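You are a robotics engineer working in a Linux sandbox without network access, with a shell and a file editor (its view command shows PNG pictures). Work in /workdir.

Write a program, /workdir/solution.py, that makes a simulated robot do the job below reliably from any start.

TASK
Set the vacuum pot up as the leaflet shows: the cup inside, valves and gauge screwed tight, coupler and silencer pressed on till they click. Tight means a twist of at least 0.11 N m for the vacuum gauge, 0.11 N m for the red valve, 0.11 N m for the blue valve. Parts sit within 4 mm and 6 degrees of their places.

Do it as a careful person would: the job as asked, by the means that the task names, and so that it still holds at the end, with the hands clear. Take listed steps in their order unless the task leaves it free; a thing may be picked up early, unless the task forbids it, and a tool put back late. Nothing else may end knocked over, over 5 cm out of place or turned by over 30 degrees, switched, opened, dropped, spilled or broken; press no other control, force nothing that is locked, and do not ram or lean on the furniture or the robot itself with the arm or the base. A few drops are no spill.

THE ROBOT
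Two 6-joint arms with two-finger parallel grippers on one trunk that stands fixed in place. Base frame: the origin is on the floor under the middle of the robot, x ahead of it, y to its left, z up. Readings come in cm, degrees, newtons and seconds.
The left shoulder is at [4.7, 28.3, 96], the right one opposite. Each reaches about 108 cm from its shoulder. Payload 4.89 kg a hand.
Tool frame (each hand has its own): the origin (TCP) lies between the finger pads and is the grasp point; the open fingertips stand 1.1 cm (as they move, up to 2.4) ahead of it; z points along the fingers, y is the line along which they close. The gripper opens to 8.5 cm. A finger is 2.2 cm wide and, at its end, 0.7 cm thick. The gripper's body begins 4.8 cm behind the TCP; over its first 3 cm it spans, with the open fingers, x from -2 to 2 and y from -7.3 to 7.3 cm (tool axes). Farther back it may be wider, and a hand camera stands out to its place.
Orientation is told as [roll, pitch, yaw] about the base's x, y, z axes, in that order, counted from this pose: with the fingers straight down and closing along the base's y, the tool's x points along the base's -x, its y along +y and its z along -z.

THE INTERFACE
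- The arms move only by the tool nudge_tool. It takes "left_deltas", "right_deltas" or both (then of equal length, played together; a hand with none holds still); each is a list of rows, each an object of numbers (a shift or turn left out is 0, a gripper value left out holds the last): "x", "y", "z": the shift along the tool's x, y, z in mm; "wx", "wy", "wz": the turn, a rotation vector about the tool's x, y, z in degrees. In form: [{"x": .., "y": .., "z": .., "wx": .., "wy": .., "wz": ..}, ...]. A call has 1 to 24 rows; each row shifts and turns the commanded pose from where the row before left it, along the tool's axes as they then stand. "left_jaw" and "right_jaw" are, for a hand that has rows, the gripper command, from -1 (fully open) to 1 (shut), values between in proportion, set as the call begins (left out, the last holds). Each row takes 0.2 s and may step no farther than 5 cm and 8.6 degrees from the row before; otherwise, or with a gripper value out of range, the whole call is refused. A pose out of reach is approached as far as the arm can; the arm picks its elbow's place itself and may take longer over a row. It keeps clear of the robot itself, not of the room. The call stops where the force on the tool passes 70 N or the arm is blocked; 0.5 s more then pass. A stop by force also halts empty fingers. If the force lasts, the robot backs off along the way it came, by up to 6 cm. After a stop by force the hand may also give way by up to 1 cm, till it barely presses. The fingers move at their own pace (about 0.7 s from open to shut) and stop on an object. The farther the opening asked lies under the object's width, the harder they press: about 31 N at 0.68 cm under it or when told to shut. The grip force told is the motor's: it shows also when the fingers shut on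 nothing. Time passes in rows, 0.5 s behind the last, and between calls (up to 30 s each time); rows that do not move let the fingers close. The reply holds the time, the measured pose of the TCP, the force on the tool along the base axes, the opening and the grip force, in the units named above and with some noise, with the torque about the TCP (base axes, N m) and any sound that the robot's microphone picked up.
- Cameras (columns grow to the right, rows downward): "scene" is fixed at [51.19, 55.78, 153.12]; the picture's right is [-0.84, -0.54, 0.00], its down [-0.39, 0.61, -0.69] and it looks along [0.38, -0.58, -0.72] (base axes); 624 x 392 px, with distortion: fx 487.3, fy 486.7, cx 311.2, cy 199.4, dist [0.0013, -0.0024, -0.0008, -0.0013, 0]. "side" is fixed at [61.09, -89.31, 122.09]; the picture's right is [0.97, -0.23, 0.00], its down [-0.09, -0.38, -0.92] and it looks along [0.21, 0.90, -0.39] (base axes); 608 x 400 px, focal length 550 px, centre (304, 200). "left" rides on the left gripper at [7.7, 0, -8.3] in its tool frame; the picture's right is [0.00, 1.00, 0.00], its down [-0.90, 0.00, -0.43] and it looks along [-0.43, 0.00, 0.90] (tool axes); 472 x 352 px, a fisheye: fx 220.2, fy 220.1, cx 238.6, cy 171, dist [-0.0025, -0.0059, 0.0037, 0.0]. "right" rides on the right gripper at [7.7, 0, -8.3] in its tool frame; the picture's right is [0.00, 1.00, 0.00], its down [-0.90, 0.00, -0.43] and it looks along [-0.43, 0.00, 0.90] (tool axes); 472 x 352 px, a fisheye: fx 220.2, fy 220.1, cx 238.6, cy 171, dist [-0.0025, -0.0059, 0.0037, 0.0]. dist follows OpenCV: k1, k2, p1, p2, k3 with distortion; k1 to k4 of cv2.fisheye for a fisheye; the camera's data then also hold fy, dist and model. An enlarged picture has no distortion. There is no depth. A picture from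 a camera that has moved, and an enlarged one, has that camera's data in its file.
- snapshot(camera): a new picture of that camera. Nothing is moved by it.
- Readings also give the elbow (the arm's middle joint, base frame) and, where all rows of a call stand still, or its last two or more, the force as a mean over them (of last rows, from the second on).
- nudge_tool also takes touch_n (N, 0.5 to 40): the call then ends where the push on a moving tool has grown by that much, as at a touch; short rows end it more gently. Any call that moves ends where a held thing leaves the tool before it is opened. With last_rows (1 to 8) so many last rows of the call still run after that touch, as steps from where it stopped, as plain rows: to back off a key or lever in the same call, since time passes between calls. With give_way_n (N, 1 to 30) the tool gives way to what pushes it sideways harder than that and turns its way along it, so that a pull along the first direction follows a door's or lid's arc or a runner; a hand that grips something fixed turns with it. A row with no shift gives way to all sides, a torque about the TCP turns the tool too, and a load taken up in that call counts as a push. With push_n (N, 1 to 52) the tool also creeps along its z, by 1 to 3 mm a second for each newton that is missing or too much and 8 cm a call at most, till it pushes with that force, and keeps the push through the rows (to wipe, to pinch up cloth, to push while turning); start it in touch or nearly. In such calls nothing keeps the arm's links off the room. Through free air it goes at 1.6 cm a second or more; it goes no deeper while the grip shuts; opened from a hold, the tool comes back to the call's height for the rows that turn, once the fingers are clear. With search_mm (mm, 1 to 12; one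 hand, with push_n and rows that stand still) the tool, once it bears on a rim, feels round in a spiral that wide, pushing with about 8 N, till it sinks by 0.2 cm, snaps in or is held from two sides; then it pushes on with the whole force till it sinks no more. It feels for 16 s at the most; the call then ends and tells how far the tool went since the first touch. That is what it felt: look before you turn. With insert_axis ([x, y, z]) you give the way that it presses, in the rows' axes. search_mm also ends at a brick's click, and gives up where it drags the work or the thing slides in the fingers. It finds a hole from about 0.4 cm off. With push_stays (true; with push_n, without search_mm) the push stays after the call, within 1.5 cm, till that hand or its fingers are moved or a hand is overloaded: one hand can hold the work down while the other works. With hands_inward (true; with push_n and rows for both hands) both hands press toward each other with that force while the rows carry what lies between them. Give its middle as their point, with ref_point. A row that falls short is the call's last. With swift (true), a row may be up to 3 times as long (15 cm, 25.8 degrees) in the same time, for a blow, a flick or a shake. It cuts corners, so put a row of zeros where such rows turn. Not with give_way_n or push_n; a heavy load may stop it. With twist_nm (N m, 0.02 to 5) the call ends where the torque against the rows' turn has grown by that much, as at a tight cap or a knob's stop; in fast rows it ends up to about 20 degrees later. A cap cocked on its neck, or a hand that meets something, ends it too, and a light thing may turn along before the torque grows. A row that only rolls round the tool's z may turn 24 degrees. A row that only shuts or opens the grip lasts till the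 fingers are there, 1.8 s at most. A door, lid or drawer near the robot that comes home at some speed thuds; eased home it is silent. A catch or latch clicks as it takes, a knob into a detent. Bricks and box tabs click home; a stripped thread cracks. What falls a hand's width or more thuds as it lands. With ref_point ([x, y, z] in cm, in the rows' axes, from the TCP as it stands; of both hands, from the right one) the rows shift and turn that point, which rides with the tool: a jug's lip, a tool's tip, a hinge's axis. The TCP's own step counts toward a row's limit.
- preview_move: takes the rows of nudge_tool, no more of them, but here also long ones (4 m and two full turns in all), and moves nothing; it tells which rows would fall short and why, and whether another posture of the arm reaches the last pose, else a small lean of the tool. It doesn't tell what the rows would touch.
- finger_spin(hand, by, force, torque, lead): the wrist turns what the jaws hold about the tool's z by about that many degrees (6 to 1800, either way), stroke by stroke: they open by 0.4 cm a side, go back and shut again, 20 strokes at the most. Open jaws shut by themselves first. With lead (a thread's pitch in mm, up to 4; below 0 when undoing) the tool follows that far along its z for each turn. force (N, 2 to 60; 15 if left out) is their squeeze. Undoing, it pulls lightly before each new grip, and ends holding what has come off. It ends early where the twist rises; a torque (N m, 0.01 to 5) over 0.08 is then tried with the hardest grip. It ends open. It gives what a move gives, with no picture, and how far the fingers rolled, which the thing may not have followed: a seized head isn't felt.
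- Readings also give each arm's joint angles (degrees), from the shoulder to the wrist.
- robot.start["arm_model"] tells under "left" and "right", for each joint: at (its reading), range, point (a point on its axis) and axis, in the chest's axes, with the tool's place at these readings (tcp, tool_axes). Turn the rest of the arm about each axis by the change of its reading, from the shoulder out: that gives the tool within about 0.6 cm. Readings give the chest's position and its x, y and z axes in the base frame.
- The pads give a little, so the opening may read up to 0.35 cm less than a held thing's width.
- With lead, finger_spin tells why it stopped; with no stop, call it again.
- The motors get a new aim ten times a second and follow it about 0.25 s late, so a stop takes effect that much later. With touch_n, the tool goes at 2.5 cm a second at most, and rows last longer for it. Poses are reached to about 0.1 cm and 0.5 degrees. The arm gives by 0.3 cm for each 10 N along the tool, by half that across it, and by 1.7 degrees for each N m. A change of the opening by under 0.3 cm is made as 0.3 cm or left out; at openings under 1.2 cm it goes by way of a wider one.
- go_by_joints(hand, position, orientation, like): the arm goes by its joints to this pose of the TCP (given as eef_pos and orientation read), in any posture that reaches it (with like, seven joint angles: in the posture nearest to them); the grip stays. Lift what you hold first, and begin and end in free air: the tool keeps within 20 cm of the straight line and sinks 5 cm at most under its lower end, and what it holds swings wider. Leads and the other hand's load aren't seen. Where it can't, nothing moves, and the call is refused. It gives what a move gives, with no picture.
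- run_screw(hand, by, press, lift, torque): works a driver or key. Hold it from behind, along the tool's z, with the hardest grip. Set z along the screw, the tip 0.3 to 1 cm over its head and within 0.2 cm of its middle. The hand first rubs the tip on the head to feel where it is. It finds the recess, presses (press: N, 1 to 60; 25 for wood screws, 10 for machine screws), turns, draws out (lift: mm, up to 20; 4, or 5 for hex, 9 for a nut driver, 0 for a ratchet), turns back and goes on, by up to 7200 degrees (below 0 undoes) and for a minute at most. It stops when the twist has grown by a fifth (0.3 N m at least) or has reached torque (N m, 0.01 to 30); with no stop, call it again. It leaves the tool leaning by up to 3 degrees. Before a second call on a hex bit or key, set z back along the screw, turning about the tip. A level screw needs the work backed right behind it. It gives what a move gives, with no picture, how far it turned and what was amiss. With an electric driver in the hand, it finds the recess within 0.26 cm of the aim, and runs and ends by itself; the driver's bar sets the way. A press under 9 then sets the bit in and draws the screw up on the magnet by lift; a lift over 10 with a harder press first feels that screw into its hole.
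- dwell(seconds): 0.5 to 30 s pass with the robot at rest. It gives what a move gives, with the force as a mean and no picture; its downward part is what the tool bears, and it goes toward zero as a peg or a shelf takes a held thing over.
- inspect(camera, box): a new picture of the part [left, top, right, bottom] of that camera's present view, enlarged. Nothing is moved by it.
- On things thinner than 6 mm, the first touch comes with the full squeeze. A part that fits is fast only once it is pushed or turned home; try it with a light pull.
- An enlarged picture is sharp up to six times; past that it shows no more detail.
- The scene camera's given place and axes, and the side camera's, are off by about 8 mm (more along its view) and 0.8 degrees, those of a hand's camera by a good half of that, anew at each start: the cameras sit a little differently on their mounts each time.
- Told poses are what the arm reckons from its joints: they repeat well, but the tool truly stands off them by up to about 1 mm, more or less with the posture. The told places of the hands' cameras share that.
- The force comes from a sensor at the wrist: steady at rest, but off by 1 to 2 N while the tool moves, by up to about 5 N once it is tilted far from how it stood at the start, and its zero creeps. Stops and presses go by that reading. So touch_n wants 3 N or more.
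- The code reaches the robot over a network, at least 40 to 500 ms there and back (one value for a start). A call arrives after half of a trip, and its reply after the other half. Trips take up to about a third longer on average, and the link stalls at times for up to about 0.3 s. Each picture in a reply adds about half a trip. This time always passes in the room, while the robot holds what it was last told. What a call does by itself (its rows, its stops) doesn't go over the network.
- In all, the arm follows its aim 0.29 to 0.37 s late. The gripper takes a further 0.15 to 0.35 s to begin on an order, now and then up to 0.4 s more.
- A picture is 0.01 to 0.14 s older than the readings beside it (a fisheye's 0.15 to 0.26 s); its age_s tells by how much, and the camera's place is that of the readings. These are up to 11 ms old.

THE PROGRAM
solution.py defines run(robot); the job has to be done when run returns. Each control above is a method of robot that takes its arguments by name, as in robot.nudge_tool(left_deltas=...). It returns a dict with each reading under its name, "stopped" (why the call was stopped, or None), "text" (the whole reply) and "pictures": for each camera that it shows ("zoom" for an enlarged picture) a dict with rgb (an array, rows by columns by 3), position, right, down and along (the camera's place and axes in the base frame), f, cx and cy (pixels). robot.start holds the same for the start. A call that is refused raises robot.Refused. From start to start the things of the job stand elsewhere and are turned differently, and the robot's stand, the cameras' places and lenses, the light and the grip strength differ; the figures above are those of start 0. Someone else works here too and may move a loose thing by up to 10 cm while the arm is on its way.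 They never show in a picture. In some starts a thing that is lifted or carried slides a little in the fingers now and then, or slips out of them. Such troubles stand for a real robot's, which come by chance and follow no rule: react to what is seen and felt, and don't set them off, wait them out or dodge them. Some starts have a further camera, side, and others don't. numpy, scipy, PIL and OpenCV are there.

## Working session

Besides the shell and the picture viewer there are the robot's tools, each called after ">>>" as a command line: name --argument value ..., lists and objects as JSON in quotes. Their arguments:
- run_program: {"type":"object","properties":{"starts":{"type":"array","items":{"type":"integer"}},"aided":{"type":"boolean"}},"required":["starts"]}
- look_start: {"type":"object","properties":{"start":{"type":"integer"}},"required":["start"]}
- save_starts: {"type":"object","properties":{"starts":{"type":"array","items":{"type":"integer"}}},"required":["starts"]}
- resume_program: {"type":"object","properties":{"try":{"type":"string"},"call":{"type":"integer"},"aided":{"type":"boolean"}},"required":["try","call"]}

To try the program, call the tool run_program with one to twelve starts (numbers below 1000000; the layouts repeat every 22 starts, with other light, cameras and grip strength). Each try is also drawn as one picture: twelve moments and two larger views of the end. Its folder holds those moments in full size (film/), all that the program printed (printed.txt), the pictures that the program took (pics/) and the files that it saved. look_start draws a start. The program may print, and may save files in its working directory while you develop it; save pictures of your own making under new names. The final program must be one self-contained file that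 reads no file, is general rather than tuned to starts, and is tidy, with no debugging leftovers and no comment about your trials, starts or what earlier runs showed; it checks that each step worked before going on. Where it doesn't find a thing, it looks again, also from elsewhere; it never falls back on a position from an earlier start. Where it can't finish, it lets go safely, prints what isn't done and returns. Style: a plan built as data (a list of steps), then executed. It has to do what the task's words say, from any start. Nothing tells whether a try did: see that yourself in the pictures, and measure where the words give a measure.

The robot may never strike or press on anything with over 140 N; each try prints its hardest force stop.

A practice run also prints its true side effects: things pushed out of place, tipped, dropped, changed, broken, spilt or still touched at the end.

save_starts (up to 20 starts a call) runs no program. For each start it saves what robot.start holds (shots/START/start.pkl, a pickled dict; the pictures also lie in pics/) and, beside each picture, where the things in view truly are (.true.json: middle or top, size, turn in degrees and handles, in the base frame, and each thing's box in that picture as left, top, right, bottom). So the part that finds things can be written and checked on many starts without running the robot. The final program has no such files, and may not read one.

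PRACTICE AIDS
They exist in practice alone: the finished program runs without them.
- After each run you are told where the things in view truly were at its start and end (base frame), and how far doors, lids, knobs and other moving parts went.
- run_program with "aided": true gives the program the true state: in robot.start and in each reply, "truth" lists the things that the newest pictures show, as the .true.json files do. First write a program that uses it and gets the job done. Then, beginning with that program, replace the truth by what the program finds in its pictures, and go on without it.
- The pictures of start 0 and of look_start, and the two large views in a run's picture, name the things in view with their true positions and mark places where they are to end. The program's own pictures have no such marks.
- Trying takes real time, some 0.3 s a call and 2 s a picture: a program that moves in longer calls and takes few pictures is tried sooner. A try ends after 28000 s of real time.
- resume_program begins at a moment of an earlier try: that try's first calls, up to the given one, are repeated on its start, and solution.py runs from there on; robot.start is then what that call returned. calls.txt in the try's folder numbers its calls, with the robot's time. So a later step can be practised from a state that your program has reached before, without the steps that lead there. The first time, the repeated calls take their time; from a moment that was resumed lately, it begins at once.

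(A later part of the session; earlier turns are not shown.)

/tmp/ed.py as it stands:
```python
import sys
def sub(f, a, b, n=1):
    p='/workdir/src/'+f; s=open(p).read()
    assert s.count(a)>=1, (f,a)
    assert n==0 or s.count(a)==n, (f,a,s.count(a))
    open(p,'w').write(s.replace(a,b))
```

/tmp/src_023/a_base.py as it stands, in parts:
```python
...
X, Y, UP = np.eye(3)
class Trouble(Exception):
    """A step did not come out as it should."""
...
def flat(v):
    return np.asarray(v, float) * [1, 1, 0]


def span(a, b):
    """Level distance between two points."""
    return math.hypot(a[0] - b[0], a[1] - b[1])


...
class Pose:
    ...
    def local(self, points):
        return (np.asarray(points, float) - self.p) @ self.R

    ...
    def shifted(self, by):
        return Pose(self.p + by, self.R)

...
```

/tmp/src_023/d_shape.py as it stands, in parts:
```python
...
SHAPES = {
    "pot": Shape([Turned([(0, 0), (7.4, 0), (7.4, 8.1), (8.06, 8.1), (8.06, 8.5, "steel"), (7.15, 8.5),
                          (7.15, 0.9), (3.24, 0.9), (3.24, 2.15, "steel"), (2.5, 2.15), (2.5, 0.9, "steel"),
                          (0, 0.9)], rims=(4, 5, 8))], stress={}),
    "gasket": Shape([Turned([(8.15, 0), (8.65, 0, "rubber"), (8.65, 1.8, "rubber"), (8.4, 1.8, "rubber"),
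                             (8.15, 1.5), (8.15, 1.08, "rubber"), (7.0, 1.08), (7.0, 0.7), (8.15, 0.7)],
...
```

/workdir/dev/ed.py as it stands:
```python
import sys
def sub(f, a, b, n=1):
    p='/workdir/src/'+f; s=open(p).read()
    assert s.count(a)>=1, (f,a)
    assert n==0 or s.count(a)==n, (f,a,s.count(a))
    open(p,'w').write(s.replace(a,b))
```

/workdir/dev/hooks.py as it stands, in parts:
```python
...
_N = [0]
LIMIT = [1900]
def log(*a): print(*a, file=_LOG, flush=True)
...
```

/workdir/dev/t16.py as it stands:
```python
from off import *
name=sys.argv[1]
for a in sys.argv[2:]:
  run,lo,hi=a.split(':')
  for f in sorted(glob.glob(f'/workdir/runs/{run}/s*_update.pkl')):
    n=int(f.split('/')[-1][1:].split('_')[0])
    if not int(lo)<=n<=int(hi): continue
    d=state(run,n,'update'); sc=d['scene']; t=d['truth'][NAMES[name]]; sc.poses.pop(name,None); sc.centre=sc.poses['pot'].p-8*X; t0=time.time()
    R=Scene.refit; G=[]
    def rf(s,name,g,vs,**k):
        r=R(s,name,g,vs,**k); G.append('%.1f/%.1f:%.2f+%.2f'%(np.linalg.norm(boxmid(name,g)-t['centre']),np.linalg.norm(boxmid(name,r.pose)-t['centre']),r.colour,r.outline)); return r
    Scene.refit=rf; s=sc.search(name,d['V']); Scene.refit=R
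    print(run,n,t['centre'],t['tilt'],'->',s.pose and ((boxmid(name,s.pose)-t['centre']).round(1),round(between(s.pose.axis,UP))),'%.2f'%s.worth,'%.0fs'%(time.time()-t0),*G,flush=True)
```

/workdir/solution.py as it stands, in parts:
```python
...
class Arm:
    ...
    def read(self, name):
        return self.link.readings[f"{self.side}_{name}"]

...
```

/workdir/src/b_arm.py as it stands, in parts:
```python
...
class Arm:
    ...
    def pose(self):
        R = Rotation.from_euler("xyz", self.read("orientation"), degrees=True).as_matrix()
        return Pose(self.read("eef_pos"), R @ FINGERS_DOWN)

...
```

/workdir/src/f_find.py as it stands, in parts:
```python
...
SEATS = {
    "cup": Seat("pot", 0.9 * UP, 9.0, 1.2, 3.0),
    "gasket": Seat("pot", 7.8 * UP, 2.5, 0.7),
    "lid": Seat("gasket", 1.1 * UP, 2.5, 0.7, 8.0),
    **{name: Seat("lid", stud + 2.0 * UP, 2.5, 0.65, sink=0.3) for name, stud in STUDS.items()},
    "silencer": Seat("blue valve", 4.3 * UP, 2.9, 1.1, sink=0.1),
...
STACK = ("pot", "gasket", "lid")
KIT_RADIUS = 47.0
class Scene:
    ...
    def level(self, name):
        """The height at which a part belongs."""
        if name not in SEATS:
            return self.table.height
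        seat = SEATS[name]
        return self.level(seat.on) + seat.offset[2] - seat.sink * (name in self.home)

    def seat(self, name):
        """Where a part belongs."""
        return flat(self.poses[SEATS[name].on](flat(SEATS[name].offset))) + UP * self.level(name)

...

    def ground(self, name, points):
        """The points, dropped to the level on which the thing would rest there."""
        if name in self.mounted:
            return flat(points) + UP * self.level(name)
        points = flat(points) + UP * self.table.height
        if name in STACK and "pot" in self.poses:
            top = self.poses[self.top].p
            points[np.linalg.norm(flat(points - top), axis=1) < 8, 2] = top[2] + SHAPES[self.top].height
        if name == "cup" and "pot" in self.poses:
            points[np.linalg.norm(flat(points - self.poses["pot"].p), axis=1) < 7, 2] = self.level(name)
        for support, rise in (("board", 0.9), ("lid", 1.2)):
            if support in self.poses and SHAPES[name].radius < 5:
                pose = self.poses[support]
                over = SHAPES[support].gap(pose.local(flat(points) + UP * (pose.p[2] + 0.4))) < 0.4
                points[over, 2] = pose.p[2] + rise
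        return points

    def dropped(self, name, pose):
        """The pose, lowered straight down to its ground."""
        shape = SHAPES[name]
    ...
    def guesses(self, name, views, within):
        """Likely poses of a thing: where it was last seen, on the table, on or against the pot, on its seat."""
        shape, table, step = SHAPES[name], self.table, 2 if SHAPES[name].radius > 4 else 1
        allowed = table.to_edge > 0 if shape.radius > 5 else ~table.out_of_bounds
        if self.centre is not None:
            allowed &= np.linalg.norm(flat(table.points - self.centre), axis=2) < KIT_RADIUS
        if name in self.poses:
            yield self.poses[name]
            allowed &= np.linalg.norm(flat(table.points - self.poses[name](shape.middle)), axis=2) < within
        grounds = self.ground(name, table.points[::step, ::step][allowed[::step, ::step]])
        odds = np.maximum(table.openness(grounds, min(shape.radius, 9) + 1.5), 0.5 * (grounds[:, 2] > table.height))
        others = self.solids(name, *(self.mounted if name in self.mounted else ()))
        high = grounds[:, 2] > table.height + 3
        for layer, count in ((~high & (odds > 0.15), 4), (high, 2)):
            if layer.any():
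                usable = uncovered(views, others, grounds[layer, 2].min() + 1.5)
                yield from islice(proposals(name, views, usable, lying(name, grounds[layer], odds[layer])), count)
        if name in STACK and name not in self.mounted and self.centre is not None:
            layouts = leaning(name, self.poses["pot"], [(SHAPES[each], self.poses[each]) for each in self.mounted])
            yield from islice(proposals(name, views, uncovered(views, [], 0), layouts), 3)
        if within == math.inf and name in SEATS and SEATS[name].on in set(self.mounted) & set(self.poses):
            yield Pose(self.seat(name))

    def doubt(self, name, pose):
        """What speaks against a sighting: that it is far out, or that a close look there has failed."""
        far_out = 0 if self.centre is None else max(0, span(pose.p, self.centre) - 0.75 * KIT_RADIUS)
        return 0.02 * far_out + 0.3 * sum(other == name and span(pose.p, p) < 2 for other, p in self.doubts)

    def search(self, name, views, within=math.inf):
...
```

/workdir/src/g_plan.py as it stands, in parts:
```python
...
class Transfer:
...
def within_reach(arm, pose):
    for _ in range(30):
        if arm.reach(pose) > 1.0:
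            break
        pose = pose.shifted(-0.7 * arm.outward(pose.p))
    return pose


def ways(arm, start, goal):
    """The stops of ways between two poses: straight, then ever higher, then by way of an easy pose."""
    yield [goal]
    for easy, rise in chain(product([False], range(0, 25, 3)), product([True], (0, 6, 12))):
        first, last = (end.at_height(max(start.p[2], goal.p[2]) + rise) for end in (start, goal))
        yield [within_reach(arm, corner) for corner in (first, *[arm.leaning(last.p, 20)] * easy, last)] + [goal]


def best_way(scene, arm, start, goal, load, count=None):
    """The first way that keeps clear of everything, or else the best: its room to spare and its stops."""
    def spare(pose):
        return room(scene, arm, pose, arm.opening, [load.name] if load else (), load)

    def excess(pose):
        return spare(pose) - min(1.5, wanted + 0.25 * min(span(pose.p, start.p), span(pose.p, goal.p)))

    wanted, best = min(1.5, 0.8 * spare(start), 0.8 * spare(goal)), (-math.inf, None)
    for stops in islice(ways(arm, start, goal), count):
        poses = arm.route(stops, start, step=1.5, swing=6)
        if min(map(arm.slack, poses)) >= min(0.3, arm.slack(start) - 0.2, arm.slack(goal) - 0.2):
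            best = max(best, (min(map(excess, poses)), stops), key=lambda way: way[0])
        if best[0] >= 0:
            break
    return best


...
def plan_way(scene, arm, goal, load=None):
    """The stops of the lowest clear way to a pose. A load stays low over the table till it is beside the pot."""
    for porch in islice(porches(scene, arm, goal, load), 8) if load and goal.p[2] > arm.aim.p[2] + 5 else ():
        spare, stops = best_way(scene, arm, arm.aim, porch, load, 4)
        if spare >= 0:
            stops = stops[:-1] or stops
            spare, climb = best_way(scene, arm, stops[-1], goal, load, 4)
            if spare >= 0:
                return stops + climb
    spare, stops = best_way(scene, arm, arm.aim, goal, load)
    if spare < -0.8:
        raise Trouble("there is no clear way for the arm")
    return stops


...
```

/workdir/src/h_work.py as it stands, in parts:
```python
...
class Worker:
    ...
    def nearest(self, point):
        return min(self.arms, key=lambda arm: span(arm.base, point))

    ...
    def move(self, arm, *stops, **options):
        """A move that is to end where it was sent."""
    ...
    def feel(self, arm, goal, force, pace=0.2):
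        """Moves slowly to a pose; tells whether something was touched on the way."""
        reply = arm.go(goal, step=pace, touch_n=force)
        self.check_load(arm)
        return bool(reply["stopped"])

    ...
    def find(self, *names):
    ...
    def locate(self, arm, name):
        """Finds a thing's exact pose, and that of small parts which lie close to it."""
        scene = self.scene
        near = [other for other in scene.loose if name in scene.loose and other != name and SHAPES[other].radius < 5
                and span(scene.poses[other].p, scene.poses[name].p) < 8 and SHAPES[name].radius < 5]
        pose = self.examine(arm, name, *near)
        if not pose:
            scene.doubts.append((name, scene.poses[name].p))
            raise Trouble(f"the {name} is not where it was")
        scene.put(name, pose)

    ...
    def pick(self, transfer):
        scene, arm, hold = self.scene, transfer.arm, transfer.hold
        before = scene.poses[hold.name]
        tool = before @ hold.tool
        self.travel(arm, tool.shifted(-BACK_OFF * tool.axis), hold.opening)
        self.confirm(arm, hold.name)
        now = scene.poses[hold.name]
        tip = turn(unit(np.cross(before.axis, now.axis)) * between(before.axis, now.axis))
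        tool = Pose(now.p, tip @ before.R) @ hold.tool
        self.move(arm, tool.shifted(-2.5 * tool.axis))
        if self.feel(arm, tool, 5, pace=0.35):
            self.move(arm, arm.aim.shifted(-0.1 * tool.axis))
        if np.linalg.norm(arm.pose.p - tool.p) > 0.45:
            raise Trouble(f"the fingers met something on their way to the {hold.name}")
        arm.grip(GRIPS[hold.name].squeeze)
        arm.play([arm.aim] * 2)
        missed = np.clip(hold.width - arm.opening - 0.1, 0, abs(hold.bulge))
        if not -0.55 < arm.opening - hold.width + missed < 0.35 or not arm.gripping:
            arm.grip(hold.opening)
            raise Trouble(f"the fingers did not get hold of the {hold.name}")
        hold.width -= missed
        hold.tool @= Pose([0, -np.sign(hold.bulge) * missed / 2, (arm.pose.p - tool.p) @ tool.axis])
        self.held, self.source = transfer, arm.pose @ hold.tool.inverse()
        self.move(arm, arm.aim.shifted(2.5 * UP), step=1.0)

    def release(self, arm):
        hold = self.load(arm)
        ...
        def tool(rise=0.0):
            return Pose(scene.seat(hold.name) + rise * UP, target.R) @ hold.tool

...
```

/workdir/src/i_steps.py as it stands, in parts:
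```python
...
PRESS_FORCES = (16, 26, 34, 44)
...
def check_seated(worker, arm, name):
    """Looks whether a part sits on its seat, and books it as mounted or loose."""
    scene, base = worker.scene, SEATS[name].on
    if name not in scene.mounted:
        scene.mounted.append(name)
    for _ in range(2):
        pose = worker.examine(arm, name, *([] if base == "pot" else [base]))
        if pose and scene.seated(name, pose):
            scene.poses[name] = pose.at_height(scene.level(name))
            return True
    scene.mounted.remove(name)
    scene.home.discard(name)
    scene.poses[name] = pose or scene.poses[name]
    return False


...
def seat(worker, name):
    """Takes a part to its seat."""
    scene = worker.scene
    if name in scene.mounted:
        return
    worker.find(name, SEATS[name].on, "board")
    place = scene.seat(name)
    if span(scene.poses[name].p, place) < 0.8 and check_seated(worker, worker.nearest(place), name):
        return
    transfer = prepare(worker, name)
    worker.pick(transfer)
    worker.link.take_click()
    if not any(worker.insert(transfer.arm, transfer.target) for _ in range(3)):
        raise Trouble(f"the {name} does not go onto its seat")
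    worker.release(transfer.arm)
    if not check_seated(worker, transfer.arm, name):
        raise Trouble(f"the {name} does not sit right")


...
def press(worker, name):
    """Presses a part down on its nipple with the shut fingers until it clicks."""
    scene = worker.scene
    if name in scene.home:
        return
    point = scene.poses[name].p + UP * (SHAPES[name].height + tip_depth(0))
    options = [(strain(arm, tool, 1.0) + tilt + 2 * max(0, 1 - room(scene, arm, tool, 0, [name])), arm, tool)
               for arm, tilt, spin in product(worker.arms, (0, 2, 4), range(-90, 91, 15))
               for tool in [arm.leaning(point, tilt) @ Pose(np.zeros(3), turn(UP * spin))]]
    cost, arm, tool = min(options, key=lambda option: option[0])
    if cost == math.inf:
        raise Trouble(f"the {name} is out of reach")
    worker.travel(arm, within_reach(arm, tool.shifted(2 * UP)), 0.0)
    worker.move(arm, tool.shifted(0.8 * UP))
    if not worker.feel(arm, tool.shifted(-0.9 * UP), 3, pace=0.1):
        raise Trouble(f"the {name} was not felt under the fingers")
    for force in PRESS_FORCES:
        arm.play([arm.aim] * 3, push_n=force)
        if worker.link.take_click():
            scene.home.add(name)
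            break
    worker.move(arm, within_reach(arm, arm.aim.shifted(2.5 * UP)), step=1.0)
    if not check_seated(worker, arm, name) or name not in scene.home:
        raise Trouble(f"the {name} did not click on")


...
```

```bash
cd /workdir/dev; cat > x.py <<'E'
from ed import sub
sub('f_find.py','''        if name == "cup" and "pot" in self.poses:
            points[np.linalg.norm(flat(points - self.poses["pot"].p), axis=1) < 7, 2] = self.level(name)
''','')
sub('f_find.py','''                points[over, 2] = pose.p[2] + rise
''','''                points[over, 2] = pose.p[2] + rise
        if self.has_seat(name) and name not in STACK:
            over = np.linalg.norm(flat(points - self.seat(name)), axis=1) < (7 if name == "cup" else 0.6)
            points[over, 2] = self.level(name)
''')
sub('f_find.py','''    def seat(self, name):
''','''    def has_seat(self, name):
        return name in SEATS and SEATS[name].on in self.mounted and SEATS[name].on in self.poses

    def seat(self, name):
''')
sub('f_find.py','''        if within == math.inf and name in SEATS and SEATS[name].on in set(self.mounted) & set(self.poses):
''','''        if within == math.inf and self.has_seat(name):
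''')
E
python x.py; export OMP_NUM_THREADS=1; (python t16.py coupler 024_start18:680:710 024_start0:800:890 > /tmp/d1.txt 2>&1 & python t16.py 'red valve' 024_start18:335:355 > /tmp/d2.txt 2>&1;  python t16.py gauge 024_start18:480:495 >> /tmp/d2.txt 2>&1; python t16.py cup 023_start14:130:180 >> /tmp/d2.txt 2>&1; wait); cat /tmp/d1.txt /tmp/d2.txt
```

```text
024_start18 690 [83.6, 7.3, 91.2] 0 -> (array([ -6.4,  38.2, -16.2]), 90) 1.14 12s 39.1/38.9:0.68+0.36 36.9/36.8:0.72+0.39 41.9/42.0:0.58+0.56 40.3/40.4:0.69+0.33 0.5/0.1:0.28+0.84 8.6/8.6:0.34+0.31 0.1/0.1:0.28+0.83
024_start0 813 [89.8, -19.0, 91.2] 0 -> (array([ 13.8,   2.4, -16.8]), 52) 1.13 9s 21.1/21.1:0.43+0.38 22.7/23.6:0.32+0.62 21.4/21.9:0.38+0.75 27.9/29.0:0.71+0.17 0.2/0.1:0.35+0.85 8.7/8.8:0.47+0.43 0.1/0.1:0.35+0.83
024_start0 851 [89.8, -19.0, 91.2] 0 -> (array([  2.6, -22.1, -15.1]), 38) 1.18 11s 28.1/28.9:0.70+0.22 21.4/21.4:0.29+0.26 26.7/26.9:0.66+0.53 22.9/22.8:0.24+0.28 9.2/9.3:0.41+0.25 8.3/8.6:0.38+0.47 0.1/0.1:0.44+0.82
024_start0 881 [89.8, -19.0, 91.2] 0 -> None 0.00 8s 28.5/29.4:0.69+0.26 28.4/29.5:0.63+0.33 28.0/28.8:0.52+0.18 28.7/29.6:0.62+0.09 8.4/8.8:0.44+0.27 9.8/10.0:0.39+0.30 0.1/1.8:0.46+0.47
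024_start18 351 [83.7, 7.9, 87.6] 0 -> (array([-0.1, -0.1, -0. ]), 0) 1.35 12s 44.4/44.1:0.25+0.47 45.2/44.6:0.24+0.40 45.3/45.0:0.18+0.42 44.4/43.7:0.20+0.42 2.6/2.6:0.25+0.31 1.8/1.8:0.33+0.39 0.4/0.1:0.55+0.80
024_start18 493 [82.2, 15.1, 87.6] 0 -> (array([ 0. , -0.1,  0. ]), 0) 1.60 13s 43.4/43.4:0.69+0.36 37.0/36.9:0.68+0.29 41.9/41.7:0.62+0.27 34.8/34.6:0.58+0.27 0.3/0.1:0.75+0.85
023_start14 137 [90.4, -0.6, 77.9] 0 -> (array([-0.1, -0. , -0. ]), 0) 1.72 1s 0.1/0.1:0.87+0.85
023_start14 156 [90.4, -0.6, 77.9] 0 -> (array([-0.1,  0. , -0. ]), 0) 1.78 1s 0.1/0.1:0.91+0.87
023_start14 175 [90.4, -0.6, 77.9] 0 -> (array([-0.1,  0. , -0. ]), 0) 1.75 2s 0.1/0.1:0.88+0.87
```

```bash
cd /workdir/dev; cat > x.py <<'E'
from ed import sub
sub('f_find.py','''        """What speaks against a sighting: that it is far out, or that a close look there has failed."""
        far_out = 0 if self.centre is None else max(0, span(pose.p, self.centre) - 0.75 * KIT_RADIUS)
        return 0.02 * far_out + 0.3 * sum(other == name and span(pose.p, p) < 2 for other, p in self.doubts)
''','''        """What speaks against a sighting: it is far out, far from the last one, or where a close look has failed."""
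        far_out = 0 if self.centre is None else max(0, span(pose.p, self.centre) - 0.75 * KIT_RADIUS)
        moved = np.clip(span(pose.p, self.poses.get(name, pose).p) - 5, 0, 15)
        failed = sum(other == name and span(pose.p, p) < 2 for other, p in self.doubts)
        return 0.02 * (far_out + moved) + 0.3 * failed
''')
sub('h_work.py','''            scene.doubts.append((name, scene.poses[name].p))
''','''            if name in scene.loose:
                scene.doubts.append((name, scene.poses.pop(name).p))
''')
sub('i_steps.py','''    scene.poses[name] = pose or scene.poses[name]
    return False''','''    if pose:
        scene.poses[name] = pose
    else:
        del scene.poses[name]
    return False''')
sub('i_steps.py','''    worker.find(name, SEATS[name].on, "board")
    place = scene.seat(name)
    if span(scene.poses[name].p, place) < 0.8 and check_seated(worker, worker.nearest(place), name):
        return
''','''    worker.find(SEATS[name].on, "board")
    place = scene.seat(name)
    pose = scene.poses.setdefault(name, Pose(place))
    if span(pose.p, place) < 0.8 and check_seated(worker, worker.nearest(place), name):
        return
    worker.find(name)
''')
sub('i_steps.py','''    if not worker.feel(arm, tool.shifted(-0.9 * UP), 3, pace=0.1):
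        raise Trouble(f"the {name} was not felt under the fingers")
    for force in PRESS_FORCES:
''','''    for force in PRESS_FORCES if worker.feel(arm, tool.shifted(-0.9 * UP), 3, pace=0.1) else ():
''')
# lift clear of the pot
sub('h_work.py','''        self.move(arm, arm.aim.shifted(2.5 * UP), step=1.0)

    def release''','''        self.move(arm, within_reach(arm, arm.aim.shifted(max(2.5, scene.depth_in_pot(hold.name) + 1) * UP)), step=1.0)

    def release''')
sub('f_find.py','''    def ground(self, name, points):''','''    def depth_in_pot(self, name):
        """How far a part reaches down inside the pot."""
        points = self.poses["pot"].local(self.poses[name](SHAPES[name].hull))
        return SHAPES["pot"].height - points[np.hypot(points[:, 0], points[:, 1]) < 7.4, 2].min(initial=math.inf)

    def ground(self, name, points):''')
sub('g_plan.py','product([False], range(0, 25, 3))','product([False], (0, 1, 2, 3, 4.5, 6, 9, 12, 15, 18, 21, 24))')
sub('g_plan.py','best_way(scene, arm, arm.aim, porch, load, 4)','best_way(scene, arm, arm.aim, porch, load, 7)')
sub('g_plan.py','best_way(scene, arm, stops[-1], goal, load, 4)','best_way(scene, arm, stops[-1], goal, load, 7)')
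sub('g_plan.py','''min(1.5, wanted + 0.25 * min(''','''min(margin, wanted + 0.25 * min(''')
sub('g_plan.py','''    wanted, best = min(1.5, 0.8 * spare(start), 0.8 * spare(goal)), (-math.inf, None)''','''    margin = 1.1 if load else 1.5
    wanted, best = min(margin, 0.8 * spare(start), 0.8 * spare(goal)), (-math.inf, None)''')
E
python x.py; export OMP_NUM_THREADS=1; (python dry.py -v 024_start17 > /tmp/d1.txt 2>&1 &  python dry.py -v 024_start19 > /tmp/d2.txt 2>&1; wait); cat /tmp/d1.txt /tmp/d2.txt | sed 's/\. /  /g; s/\.\]/]/g; s/  */ /g'
```

```text
 cupL0.1 tilt 0/0 [62 25 74] [83 8 75]
 way [62 25 82] [74 21 85] [74 21 91] [83 8 91] [83 8 90] 0.1s
 gasL1.5 tilt 0/0 [82 38 74] [83 8 82]
 way [80 31 79] [80 24 79] [80 24 87] [81 0 87] [81 0 87] 0.1s
 lidL1.0 tilt 12/12 [ 83 -13 74] [83 8 83]
 way [ 83 -13 81] [ 79 -11 81] [ 79 -11 90] [83 8 90] [83 8 90] 0.1s
 redL0.8(aside) tilt 15/15 [61 -5 75] [77 -8 75]
 redR0.7 tilt 25/64 [77 -8 75] [85 4 85]
 way [74 -6 79] [74 -6 82] [74 -6 82] [74 -6 91] [83 3 91] [83 3 91] 0.2s
 bluR0.6 tilt 25/65 [ 68 -23 75] [79 9 85]
 way [ 67 -20 79] [74 -5 82] [74 -5 91] [77 8 91] [77 8 91] 0.1s
 gauL0.0 tilt 0/0 [64 6 75] [86 11 85]
 way [64 6 83] [74 21 86] [74 21 93] [86 11 93] [86 11 93] 0.1s
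 couL1.7(aside) tilt 15/15 [71 9 75] [75 30 75]
 couL1.4 tilt 45/44 [75 30 75] [85 4 89]
 way [72 30 79] [80 24 79] [80 24 96] [85 5 96] [85 5 95] 0.2s
 silR2.4 tilt 12/84 [72 21 75] [79 9 89]
 way [71 22 79] [74 21 79] [73 20 93] [77 8 93] [77 8 93] 0.1s
024_start17 cupL0.1 gasL1.5 lidL1.0 redL0.8(aside) redR0.7 bluR0.6 gauL0.0 couL1.7(aside) couL1.4 silR2.4 pot [83 8] rows 2411 high 252 waycpu 0.2 90s
 cupL0.8 tilt 10/10 [71 22 74] [91 3 75]
 way [71 22 83] [82 16 83] [82 16 91] [90 3 91] [90 3 90] 0.1s
 gasL1.6 tilt 0/0 [90 29 74] [91 3 82]
 way [86 36 79] [86 36 79] [86 36 87] [87 10 87] [87 10 87] 0.1s
 lidR2.2 tilt 24/24 [ 90 -20 74] [91 3 83]
 way [ 89 -20 81] [ 87 -16 81] [ 87 -16 89] [90 2 89] [90 2 89] 0.1s
 redR0.7 tilt 25/65 [ 65 -15 75] [86 19 85]
 way [ 63 -12 79] [ 63 -12 80] [82 4 80] [82 4 91] [84 18 91] [84 18 91] 0.1s
 bluL1.0 tilt 22/74 [ 75 -16 76] [82 26 85]
 way [ 73 -17 80] [83 7 80] [83 7 93] [80 26 93] [80 26 90] 0.4s
 gauL0.0 tilt 0/0 [70 9 75] [90 25 85]
 way [70 9 83] [83 7 83] [83 7 97] [90 25 97] [90 25 93] 0.2s
 couR1.4 tilt 4/84 [67 -3 75] [86 19 89]
 way [65 -2 80] [83 7 83] [81 7 94] [84 17 94] [84 17 93] 0.2s
 silR2.2 tilt 12/84 [ 74 -28 75] [82 26 89]
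 way [ 74 -26 79] [73 4 82] [73 4 93] [80 24 93] [80 24 93] 0.1s
024_start19 cupL0.8 gasL1.6 lidR2.2 redR0.7 bluL1.0 gauL0.0 couR1.4 silR2.2 pot [86 23] rows 2237 high 270 waycpu 0.4 68s
```

```bash
cd /workdir/dev; cat > x.py <<'E'
from ed import sub
sub('f_find.py','points[:, 1]) < 7.4, 2]','points[:, 1]) < 6.8, 2]')
E
python x.py; cd ..; sed -i 's/^LIMIT = \[1900\]/LIMIT = [2400]/' dev/hooks.py; dev/b.sh; python -c "import ast;ast.parse(open('solution.py').read())"
```

```text
(no output)
```

>>> run_program --starts '[23,26,27,29,30,34,35,36]' --aided true

```text
start 23: the program ran to its end; ended at 2238 s after 1015 calls; force stops 0; side effects: vp coupler on the floor; picture: runs/025_start23/film.png
truly, at the start (base frame, cm): vacuum pot middle [90.0, -0.4, 78.2], turned -97.0 degrees; silicone cup middle [75.6, 16.8, 77.0], turned -89.0 degrees; gasket middle [93.9, 24.2, 74.9], turned -96.0 degrees; pot lid middle [90.3, -21.7, 75.8], turned -84.0 degrees; red valve middle [74.9, 22.1, 75.0], turned -19.0 degrees; blue valve middle [76.4, -12.5, 75.9], turned 83.0 degrees; vacuum gauge middle [70.9, 10.6, 75.9], turned 174.0 degrees; hose coupler middle [70.7, -27.5, 75.0], turned 137.0 degrees; silencer middle [69.4, -10.8, 74.8], turned 135.0 degrees; fittings board middle [75.3, -7.0, 74.9], turned -90.0 degrees; thumb nut middle [87.5, 62.0, 85.3], turned -90.0 degrees; clogged roller middle [87.5, 62.0, 80.7], turned -90.0 degrees
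truly, at the end (base frame, cm): vacuum pot middle [85.9, -26.2, 78.2], turned -97.0 degrees; silicone cup middle [85.9, -26.1, 77.9], turned -87.0 degrees; gasket middle [85.9, -26.4, 82.7], turned -97.0 degrees; pot lid middle [85.9, -26.3, 84.7], turned -29.0 degrees; red valve middle [88.3, -29.8, 87.3], turned 160.0 degrees; blue valve middle [81.5, -26.1, 87.3], turned 164.0 degrees; vacuum gauge middle [88.1, -22.3, 87.3], turned 107.0 degrees; hose coupler middle [68.7, -29.9, 1.0], turned -96.0 degrees; silencer middle [81.4, -26.4, 90.6], turned -17.0 degrees
[459] Trouble with the coupler clicked onto the red valve: the coupler slipped out of the fingers.
[497] Trouble with the silencer clicked onto the blue valve: the silencer slipped out of the fingers.
[587] Trouble with the coupler clicked onto the red valve: the coupler is not to be seen.
[748] Trouble with the coupler clicked onto the red valve: the coupler is not to be seen.
[836] Trouble with the coupler clicked onto the red valve: the coupler is not to be seen.
[924] Trouble with the coupler clicked onto the red valve: the coupler is not to be seen.
[1013] Trouble with the coupler clicked onto the red valve: the coupler is not to be seen.
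[1015] NOT DONE: the coupler clicked onto the red valve.
[1015] END cpu 511

start 26: the program ran to its end; ended at 1503 s after 620 calls; force stops 0; side effects: none; picture: runs/025_start26/film.png
truly, at the start (base frame, cm): vacuum pot middle [88.6, -4.8, 78.2], turned -87.0 degrees; silicone cup middle [71.7, 18.2, 77.0], turned -57.0 degrees; gasket middle [89.1, 17.3, 74.9], turned 5.0 degrees; pot lid middle [86.2, -33.5, 75.8], turned 87.0 degrees; red valve middle [67.5, -33.6, 75.0], turned -49.0 degrees; blue valve middle [69.8, -4.6, 75.9], turned 72.0 degrees; vacuum gauge middle [74.3, 3.9, 76.7], turned 35.0 degrees; hose coupler middle [79.7, -20.6, 75.0], turned 57.0 degrees; silencer middle [85.3, -19.4, 74.8], turned 54.0 degrees; fittings board middle [68.6, -10.5, 74.9], turned -84.0 degrees
truly, at the end (base frame, cm): vacuum pot middle [84.7, 18.5, 78.2], turned -87.0 degrees; silicone cup middle [84.8, 18.4, 77.9], turned -57.0 degrees; gasket middle [84.7, 18.7, 82.7], turned 3.0 degrees; pot lid middle [84.6, 18.7, 84.7], turned -21.0 degrees; red valve middle [87.3, 15.5, 87.3], turned -140.0 degrees; blue valve middle [80.2, 18.2, 87.3], turned 165.0 degrees; vacuum gauge middle [86.2, 22.9, 87.3], turned 33.0 degrees; hose coupler middle [87.4, 15.2, 91.1], turned -121.0 degrees; silencer middle [80.1, 18.0, 90.6], turned 136.0 degrees; thumb nut middle [82.5, 57.0, 85.3], turned -90.0 degrees; clogged roller middle [82.5, 57.0, 80.7], turned -90.0 degrees; scrap tray middle [75.0, 69.0, 75.6], turned -90.0 degrees
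[620] END cpu 226

start 27: the program ran to its end; ended at 1366 s after 584 calls; force stops 0; side effects: none; picture: runs/025_start27/film.png
truly, at the start (base frame, cm): vacuum pot middle [97.0, 3.5, 78.2], turned -83.0 degrees; silicone cup middle [72.3, 25.3, 77.0], turned -134.0 degrees; gasket middle [95.1, 31.0, 74.9], turned -85.0 degrees; pot lid middle [93.6, -18.7, 75.8], turned 44.0 degrees; red valve middle [71.8, 3.2, 75.6], turned 180.0 degrees; blue valve middle [84.1, 13.9, 75.0], turned 19.0 degrees; vacuum gauge middle [73.2, 11.0, 77.6], turned -128.0 degrees; hose coupler middle [79.6, -9.8, 75.0], turned 26.0 degrees; silencer middle [75.6, -22.6, 74.8], turned -96.0 degrees; fittings board middle [75.3, -2.0, 74.9], turned -90.0 degrees
truly, at the end (base frame, cm): vacuum pot middle [87.9, 38.9, 78.2], turned -81.0 degrees; silicone cup middle [88.0, 38.8, 77.9], turned -132.0 degrees; gasket middle [87.9, 39.0, 82.7], turned -96.0 degrees; pot lid middle [87.8, 39.0, 84.7], turned -20.0 degrees; red valve middle [90.5, 35.8, 87.3], turned -158.0 degrees; blue valve middle [83.3, 38.5, 87.3], turned 176.0 degrees; vacuum gauge middle [89.3, 43.3, 87.3], turned -130.0 degrees; hose coupler middle [90.6, 35.6, 91.1], turned -84.0 degrees; silencer middle [83.3, 38.3, 90.6], turned 105.0 degrees
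[83] Trouble with the gasket on the rim: the gasket has moved.
[584] END cpu 276

start 29: the program ran to its end; ended at 1293 s after 548 calls; force stops 0; side effects: none; picture: runs/025_start29/film.png
truly, at the start (base frame, cm): vacuum pot middle [91.7, -1.3, 78.2], turned -86.0 degrees; silicone cup middle [72.5, 21.0, 77.0], turned 28.0 degrees; gasket middle [90.6, 22.7, 74.9], turned 96.0 degrees; pot lid middle [90.2, -22.3, 75.8], turned 176.0 degrees; red valve middle [68.6, -10.6, 75.0], turned 19.0 degrees; blue valve middle [78.9, 9.6, 75.0], turned 90.0 degrees; vacuum gauge middle [71.6, 4.5, 76.7], turned 176.0 degrees; hose coupler middle [70.0, -20.2, 75.0], turned 63.0 degrees; silencer middle [80.7, -22.0, 74.8], turned 174.0 degrees; fittings board middle [75.3, -7.0, 74.9], turned -90.0 degrees
truly, at the end (base frame, cm): vacuum pot middle [87.9, 26.0, 78.2], turned -87.0 degrees; silicone cup middle [87.9, 25.9, 77.9], turned 24.0 degrees; gasket middle [88.0, 26.2, 82.7], turned 92.0 degrees; pot lid middle [87.9, 26.3, 84.7], turned -57.0 degrees; red valve middle [88.1, 22.0, 87.3], turned -167.0 degrees; blue valve middle [84.0, 28.5, 87.3], turned 165.0 degrees; vacuum gauge middle [91.7, 28.7, 87.3], turned 173.0 degrees; hose coupler middle [88.2, 21.8, 91.1], turned -134.0 degrees; silencer middle [83.9, 28.3, 90.6], turned -123.0 degrees
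[548] END cpu 230

start 30: the program ran to its end; ended at 1287 s after 530 calls; force stops 0; side effects: none; picture: runs/025_start30/film.png
truly, at the start (base frame, cm): vacuum pot middle [94.2, 3.6, 78.2], turned -6.0 degrees; silicone cup middle [76.6, 27.1, 77.0], turned 159.0 degrees; gasket middle [94.0, 33.7, 74.9], turned 91.0 degrees; pot lid middle [92.8, -19.7, 75.8], turned 114.0 degrees; red valve middle [76.5, 17.4, 75.0], turned -45.0 degrees; blue valve middle [74.7, -3.2, 75.9], turned -79.0 degrees; vacuum gauge middle [72.2, -23.2, 76.7], turned 128.0 degrees; hose coupler middle [81.3, 10.6, 75.0], turned -98.0 degrees; silencer middle [79.2, -20.7, 74.8], turned 159.0 degrees; fittings board middle [75.3, -2.0, 74.9], turned -90.0 degrees
truly, at the end (base frame, cm): vacuum pot middle [88.1, 33.2, 78.2], turned -7.0 degrees; silicone cup middle [88.2, 33.1, 77.9], turned 159.0 degrees; gasket middle [88.2, 33.3, 82.7], turned 89.0 degrees; pot lid middle [88.2, 33.4, 84.7], turned 65.0 degrees; red valve middle [91.9, 36.3, 87.3], turned 161.0 degrees; blue valve middle [88.7, 29.2, 87.3], turned 154.0 degrees; vacuum gauge middle [84.1, 35.3, 87.3], turned 127.0 degrees; hose coupler middle [91.8, 36.0, 91.1], turned 164.0 degrees; silencer middle [88.6, 28.9, 90.6], turned 134.0 degrees
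[56] Trouble with the cup in the pot: the cup has moved.
[530] END cpu 271

start 34: the program ran to its end; ended at 1395 s after 556 calls; force stops 0; side effects: none; picture: runs/025_start34/film.png
truly, at the start (base frame, cm): vacuum pot middle [91.5, 4.9, 78.2], turned 98.0 degrees; silicone cup middle [71.2, 22.6, 77.0], turned 75.0 degrees; gasket middle [86.4, 26.7, 74.9], turned -93.0 degrees; pot lid middle [92.5, -22.3, 75.8], turned 94.0 degrees; red valve middle [66.2, -10.3, 75.0], turned -7.0 degrees; blue valve middle [83.1, -9.0, 75.0], turned -34.0 degrees; vacuum gauge middle [71.6, 14.2, 76.7], turned -121.0 degrees; hose coupler middle [77.6, 4.2, 75.0], turned 63.0 degrees; silencer middle [75.0, -22.3, 74.8], turned -148.0 degrees; fittings board middle [70.3, -2.0, 74.9], turned -90.0 degrees
truly, at the end (base frame, cm): vacuum pot middle [85.4, 24.3, 78.2], turned 97.0 degrees; silicone cup middle [85.4, 24.2, 77.9], turned 54.0 degrees; gasket middle [85.4, 24.4, 82.7], turned -95.0 degrees; pot lid middle [85.4, 24.5, 84.7], turned 46.0 degrees; red valve middle [90.0, 25.7, 87.3], turned 91.0 degrees; blue valve middle [84.2, 20.4, 87.3], turned -169.0 degrees; vacuum gauge middle [82.1, 27.6, 87.3], turned -122.0 degrees; hose coupler middle [89.7, 25.7, 91.1], turned 164.0 degrees; silencer middle [84.3, 20.1, 90.6], turned 118.0 degrees; thumb nut middle [82.5, 67.0, 85.3], turned -90.0 degrees; clogged roller middle [82.5, 67.0, 80.7], turned -90.0 degrees
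[51] Trouble with the cup in the pot: the cup is not where it was.
[556] END cpu 259

start 35: the program ran to its end; ended at 1629 s after 649 calls; force stops 0; side effects: none; picture: runs/025_start35/film.png
truly, at the start (base frame, cm): vacuum pot middle [91.9, -2.1, 78.2], turned -90.0 degrees; silicone cup middle [74.9, 19.6, 77.0], turned 103.0 degrees; gasket middle [94.5, 27.1, 74.9], turned -168.0 degrees; pot lid middle [92.5, -22.2, 75.8], turned 108.0 degrees; red valve middle [76.8, -28.3, 75.0], turned -41.0 degrees; blue valve middle [84.9, 4.0, 75.3], turned 161.0 degrees; vacuum gauge middle [76.2, 0.4, 77.6], turned -90.0 degrees; hose coupler middle [81.3, -6.6, 75.0], turned 176.0 degrees; silencer middle [72.5, 9.6, 74.8], turned -43.0 degrees
truly, at the end (base frame, cm): vacuum pot middle [83.7, 17.5, 78.2], turned -104.0 degrees; silicone cup middle [83.8, 17.4, 77.9], turned 89.0 degrees; gasket middle [83.7, 17.4, 82.7], turned 178.0 degrees; pot lid middle [83.8, 17.4, 84.7], turned 3.0 degrees; red valve middle [87.8, 15.6, 87.3], turned 179.0 degrees; blue valve middle [80.3, 15.0, 87.3], turned 112.0 degrees; vacuum gauge middle [83.6, 21.9, 87.3], turned -104.0 degrees; hose coupler middle [87.8, 15.3, 91.1], turned -130.0 degrees; silencer middle [80.0, 14.9, 90.6], turned 80.0 degrees
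[454] Trouble with the coupler clicked onto the red valve: the coupler slipped out of the fingers.
[568] Trouble with the coupler clicked onto the red valve: the coupler does not go onto its seat.
[649] END cpu 344

start 36: the program ran to its end; ended at 1295 s after 593 calls; force stops 0; side effects: none; picture: runs/025_start36/film.png
truly, at the start (base frame, cm): vacuum pot middle [90.4, -0.6, 78.2], turned -103.0 degrees; silicone cup middle [71.0, 25.1, 77.0], turned -28.0 degrees; gasket middle [86.0, 28.5, 74.9], turned -5.0 degrees; pot lid middle [89.7, -27.0, 75.8], turned -143.0 degrees; red valve middle [66.8, -17.2, 75.0], turned -8.0 degrees; blue valve middle [67.1, 16.3, 75.0], turned -43.0 degrees; vacuum gauge middle [74.5, -6.0, 77.6], turned -105.0 degrees; hose coupler middle [77.7, 13.8, 75.0], turned -62.0 degrees; silencer middle [73.2, -21.2, 74.8], turned 93.0 degrees; fittings board middle [72.6, -2.3, 74.9], turned -95.0 degrees
truly, at the end (base frame, cm): vacuum pot middle [87.3, 24.7, 78.2], turned -110.0 degrees; silicone cup middle [87.3, 24.6, 77.9], turned -36.0 degrees; gasket middle [87.4, 24.6, 82.7], turned -9.0 degrees; pot lid middle [87.3, 24.5, 84.7], turned -34.0 degrees; red valve middle [89.2, 20.7, 87.3], turned -158.0 degrees; blue valve middle [83.0, 25.1, 87.3], turned 160.0 degrees; vacuum gauge middle [89.8, 28.3, 87.3], turned -111.0 degrees; hose coupler middle [89.3, 20.5, 91.1], turned -155.0 degrees; silencer middle [82.9, 24.8, 90.6], turned 134.0 degrees; thumb nut middle [82.5, 62.0, 85.3], turned -90.0 degrees; clogged roller middle [82.5, 62.0, 80.7], turned -90.0 degrees
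[593] END cpu 237
```

```bash
cd /workdir; ls; wc -l src/*.py; cat dev/lg.sh; grep -n -E "TROUBLE|PRINT|SLIDE|PLAN" runs/025_start23/log.txt | cut -c1-260 | head -60
```

```text
dev
pics
runs
shots
solution.py
src
start0
    99 src/a_base.py
   174 src/b_arm.py
   201 src/c_view.py
   245 src/d_shape.py
   128 src/e_fit.py
   398 src/f_find.py
   360 src/g_plan.py
   349 src/h_work.py
   247 src/i_steps.py
  2201 total
#!/bin/bash
# lg.sh run from to
awk -v a=$2 -v b=$3 '/^  \[/{n=substr($1,2,length($1)-2)+0} n>=a && n<=b' /workdir/runs/$1*/log.txt | sed 's/nudge_ deltas=//; s/\.0\b//g' | cut -c1-${4:-250}
37:PRINT Done: the table looked over. (call 42, cpu 32)
38:PLAN cup right cost 1.51 chord 1.9 w 5.7 open 6.9 tilt 10/10 roll 1/-12 slack 5.7/3.0 room 0.59/0.19 [-0.25 -0.15  5.95] to [90.03 -0.39 74.87] 3s
47:PLAN cup right cost 0.82 chord 1.2 w 5.7 open 6.9 tilt 10/10 roll 1/-12 slack 5.6/2.9 room 0.60/0.75 [-0.25 -0.15  6.55] to [90.01 -0.38 74.87] 3s
67:PRINT Done: the cup in the pot. (call 73, cpu 46)
68:PLAN gasket left cost 1.65 chord 1.5 w 1.7 open 2.9 tilt 0/0 roll -28/-45 slack 8.2/4.1 room 0.53/0.68 [-3.91  6.78  2.64] to [90.   -0.39 81.77] 4s
77:PLAN gasket left cost 1.64 chord 1.5 w 1.7 open 2.9 tilt 0/0 roll -28/-45 slack 8.0/4.1 room 0.53/0.68 [-3.91  6.78  2.64] to [89.97 -0.39 81.77] 3s
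97:PRINT Done: the gasket on the rim. (call 103, cpu 61)
98:PLAN lid right cost 0.99 chord 1.4 w 2.4 open 3.6 tilt 12/12 roll 36/-12 slack 9.6/3.3 room 0.57/2.50 [-0.26 -0.36  4.27] to [89.91 -0.37 82.87] 3s
107:PLAN lid right cost 0.99 chord 1.4 w 2.4 open 3.6 tilt 12/12 roll 36/-12 slack 9.7/3.2 room 0.57/2.50 [-0.26 -0.36  4.27] to [89.93 -0.36 82.87] 2s
128:PRINT Done: the lid in the gasket. (call 135, cpu 76)
129:SLIDE right [89.95 -0.38 73.97] [ -4. -26.   0.] [] cost 2.4 chord 1.4 9s
133:SLIDE right [89.95 -0.38 73.97] [ -4. -26.   0.] [] cost 2.4 chord 1.4 5s
149:PRINT Done: the pot within reach. (call 155, cpu 96)
150:PLAN red valve right cost 0.92 chord 1.5 w 2.8 open 4.0 tilt 35/55 roll 142/0 slack 7.7/23.0 room 0.57/0.74 [-0.11  1.73  3.8 ] to [ 88.39 -30.16  84.87] 7s
157:PLAN red valve right cost 0.92 chord 1.5 w 2.8 open 4.0 tilt 35/55 roll 142/3 slack 7.6/20.8 room 0.57/0.86 [0.   1.74 3.8 ] to [ 88.4  -30.16  84.87] 4s
228:PRINT Done: the red valve tight on the red stud. (call 237, cpu 123)
229:PLAN blue valve right cost 1.58 chord 1.7 w 2.8 open 4.0 tilt 15/75 roll 17/0 slack 9.8/23.8 room 0.16/1.59 [-0.32  2.02  3.14] to [ 81.47 -26.53  84.87] 2s
237:PLAN blue valve right cost 1.52 chord 1.2 w 2.8 open 4.0 tilt 15/75 roll 17/2 slack 9.5/18.5 room 0.29/1.64 [-0.1   2.18  3.18] to [ 81.45 -26.52  84.87] 1s
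326:PRINT Done: the blue valve tight on the blue stud. (call 339, cpu 144)
327:PLAN gauge left cost 0.47 chord 1.8 w 5.0 open 6.2 tilt 13/54 roll -56/9 slack 18.0/5.1 room 0.58/1.50 [-1.08 -0.01  5.36] to [ 88.03 -22.44  84.87] 5s
335:PLAN gauge left cost 0.47 chord 1.8 w 5.0 open 6.2 tilt 12/54 roll -56/10 slack 17.9/5.1 room 0.58/1.52 [-1.08 -0.    5.36] to [ 88.05 -22.43  84.87] 1s
426:PRINT Done: the gauge tight on the black stud. (call 442, cpu 168)
427:PLAN coupler right cost 1.45 chord 1.8 w 2.0 open 3.2 tilt 14/74 roll -131/-13 slack 10.8/7.4 room 0.58/0.69 [-1.92  0.    2.01] to [ 88.19 -30.05  88.87] 11s
434:PLAN coupler right cost 1.46 chord 1.8 w 2.0 open 3.2 tilt 14/74 roll -132/-13 slack 10.6/7.4 room 0.58/0.67 [-1.92 -0.    2.01] to [ 88.2  -30.04  88.87] 10s
444:TROUBLE the coupler slipped out of the fingers @ check_load<move<travel<insert<<genexpr><seat
445:PRINT Trouble with the coupler clicked onto the red valve: the coupler slipped out of the fingers. (call 459, cpu 198)
459:PLAN silencer right cost 2.18 chord 1.1 w 1.8 open 3.0 tilt 12/84 roll -26/-1 slack 16.6/17.0 room 0.63/0.56 [-2.13  0.    1.39] to [ 81.41 -26.34  88.87] 11s
467:PLAN silencer right cost 2.18 chord 1.1 w 1.8 open 3.0 tilt 12/84 roll -26/-1 slack 16.6/17.0 room 0.63/0.57 [-2.13 -0.    1.39] to [ 81.39 -26.33  88.87] 5s
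476:TROUBLE the silencer slipped out of the fingers @ check_load<move<pick<seat<run<run
477:PRINT Trouble with the silencer clicked onto the blue valve: the silencer slipped out of the fingers. (call 497, cpu 232)
532:TROUBLE the coupler is not to be seen @ find<seat<run<run<<module><_run_code
533:PRINT Trouble with the coupler clicked onto the red valve: the coupler is not to be seen. (call 587, cpu 287)
545:PLAN silencer NONE 3s
552:PLAN silencer NONE 2s
553:PLAN silencer NONE 1s
554:PLAN silencer right cost 2.94 chord 1.2 w 1.8 open 3.0 tilt 16/16 roll 114/-14 slack 16.0/6.7 room 0.29/0.52 [-2.21  0.59  0.2 ] to [86.56 -3.25 75.01] 8s
558:PLAN silencer right cost 2.84 chord 1.2 w 1.8 open 3.0 tilt 16/16 roll -65/134 slack 16.0/5.3 room 0.29/0.52 [-2.21  0.59  0.2 ] to [86.07 -8.63 75.01] 8s
574:PLAN silencer right cost 2.52 chord 1.1 w 1.8 open 3.0 tilt 12/84 roll 139/0 slack 8.6/21.6 room 0.55/0.47 [-1.98  0.    1.37] to [ 81.39 -26.32  88.87] 5s
582:PLAN silencer right cost 2.66 chord 1.1 w 1.8 open 3.0 tilt 13/84 roll 139/0 slack 8.7/21.7 room 0.52/0.47 [-1.98  0.    1.37] to [ 81.37 -26.32  88.87] 3s
616:PRINT Done: the silencer clicked onto the blue valve. (call 679, cpu 344)
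655:TROUBLE the coupler is not to be seen @ find<seat<run<run<<module><_run_code
656:PRINT Trouble with the coupler clicked onto the red valve: the coupler is not to be seen. (call 748, cpu 377)
705:TROUBLE the coupler is not to be seen @ find<seat<run<run<<module><_run_code
706:PRINT Trouble with the coupler clicked onto the red valve: the coupler is not to be seen. (call 836, cpu 415)
755:TROUBLE the coupler is not to be seen @ find<seat<run<run<<module><_run_code
756:PRINT Trouble with the coupler clicked onto the red valve: the coupler is not to be seen. (call 924, cpu 463)
806:TROUBLE the coupler is not to be seen @ find<seat<run<run<<module><_run_code
807:PRINT Trouble with the coupler clicked onto the red valve: the coupler is not to be seen. (call 1013, cpu 510)
810:PRINT NOT DONE: the coupler clicked onto the red valve. (call 1015, cpu 511)
811:PRINT END cpu 511 (call 1015, cpu 511)
```

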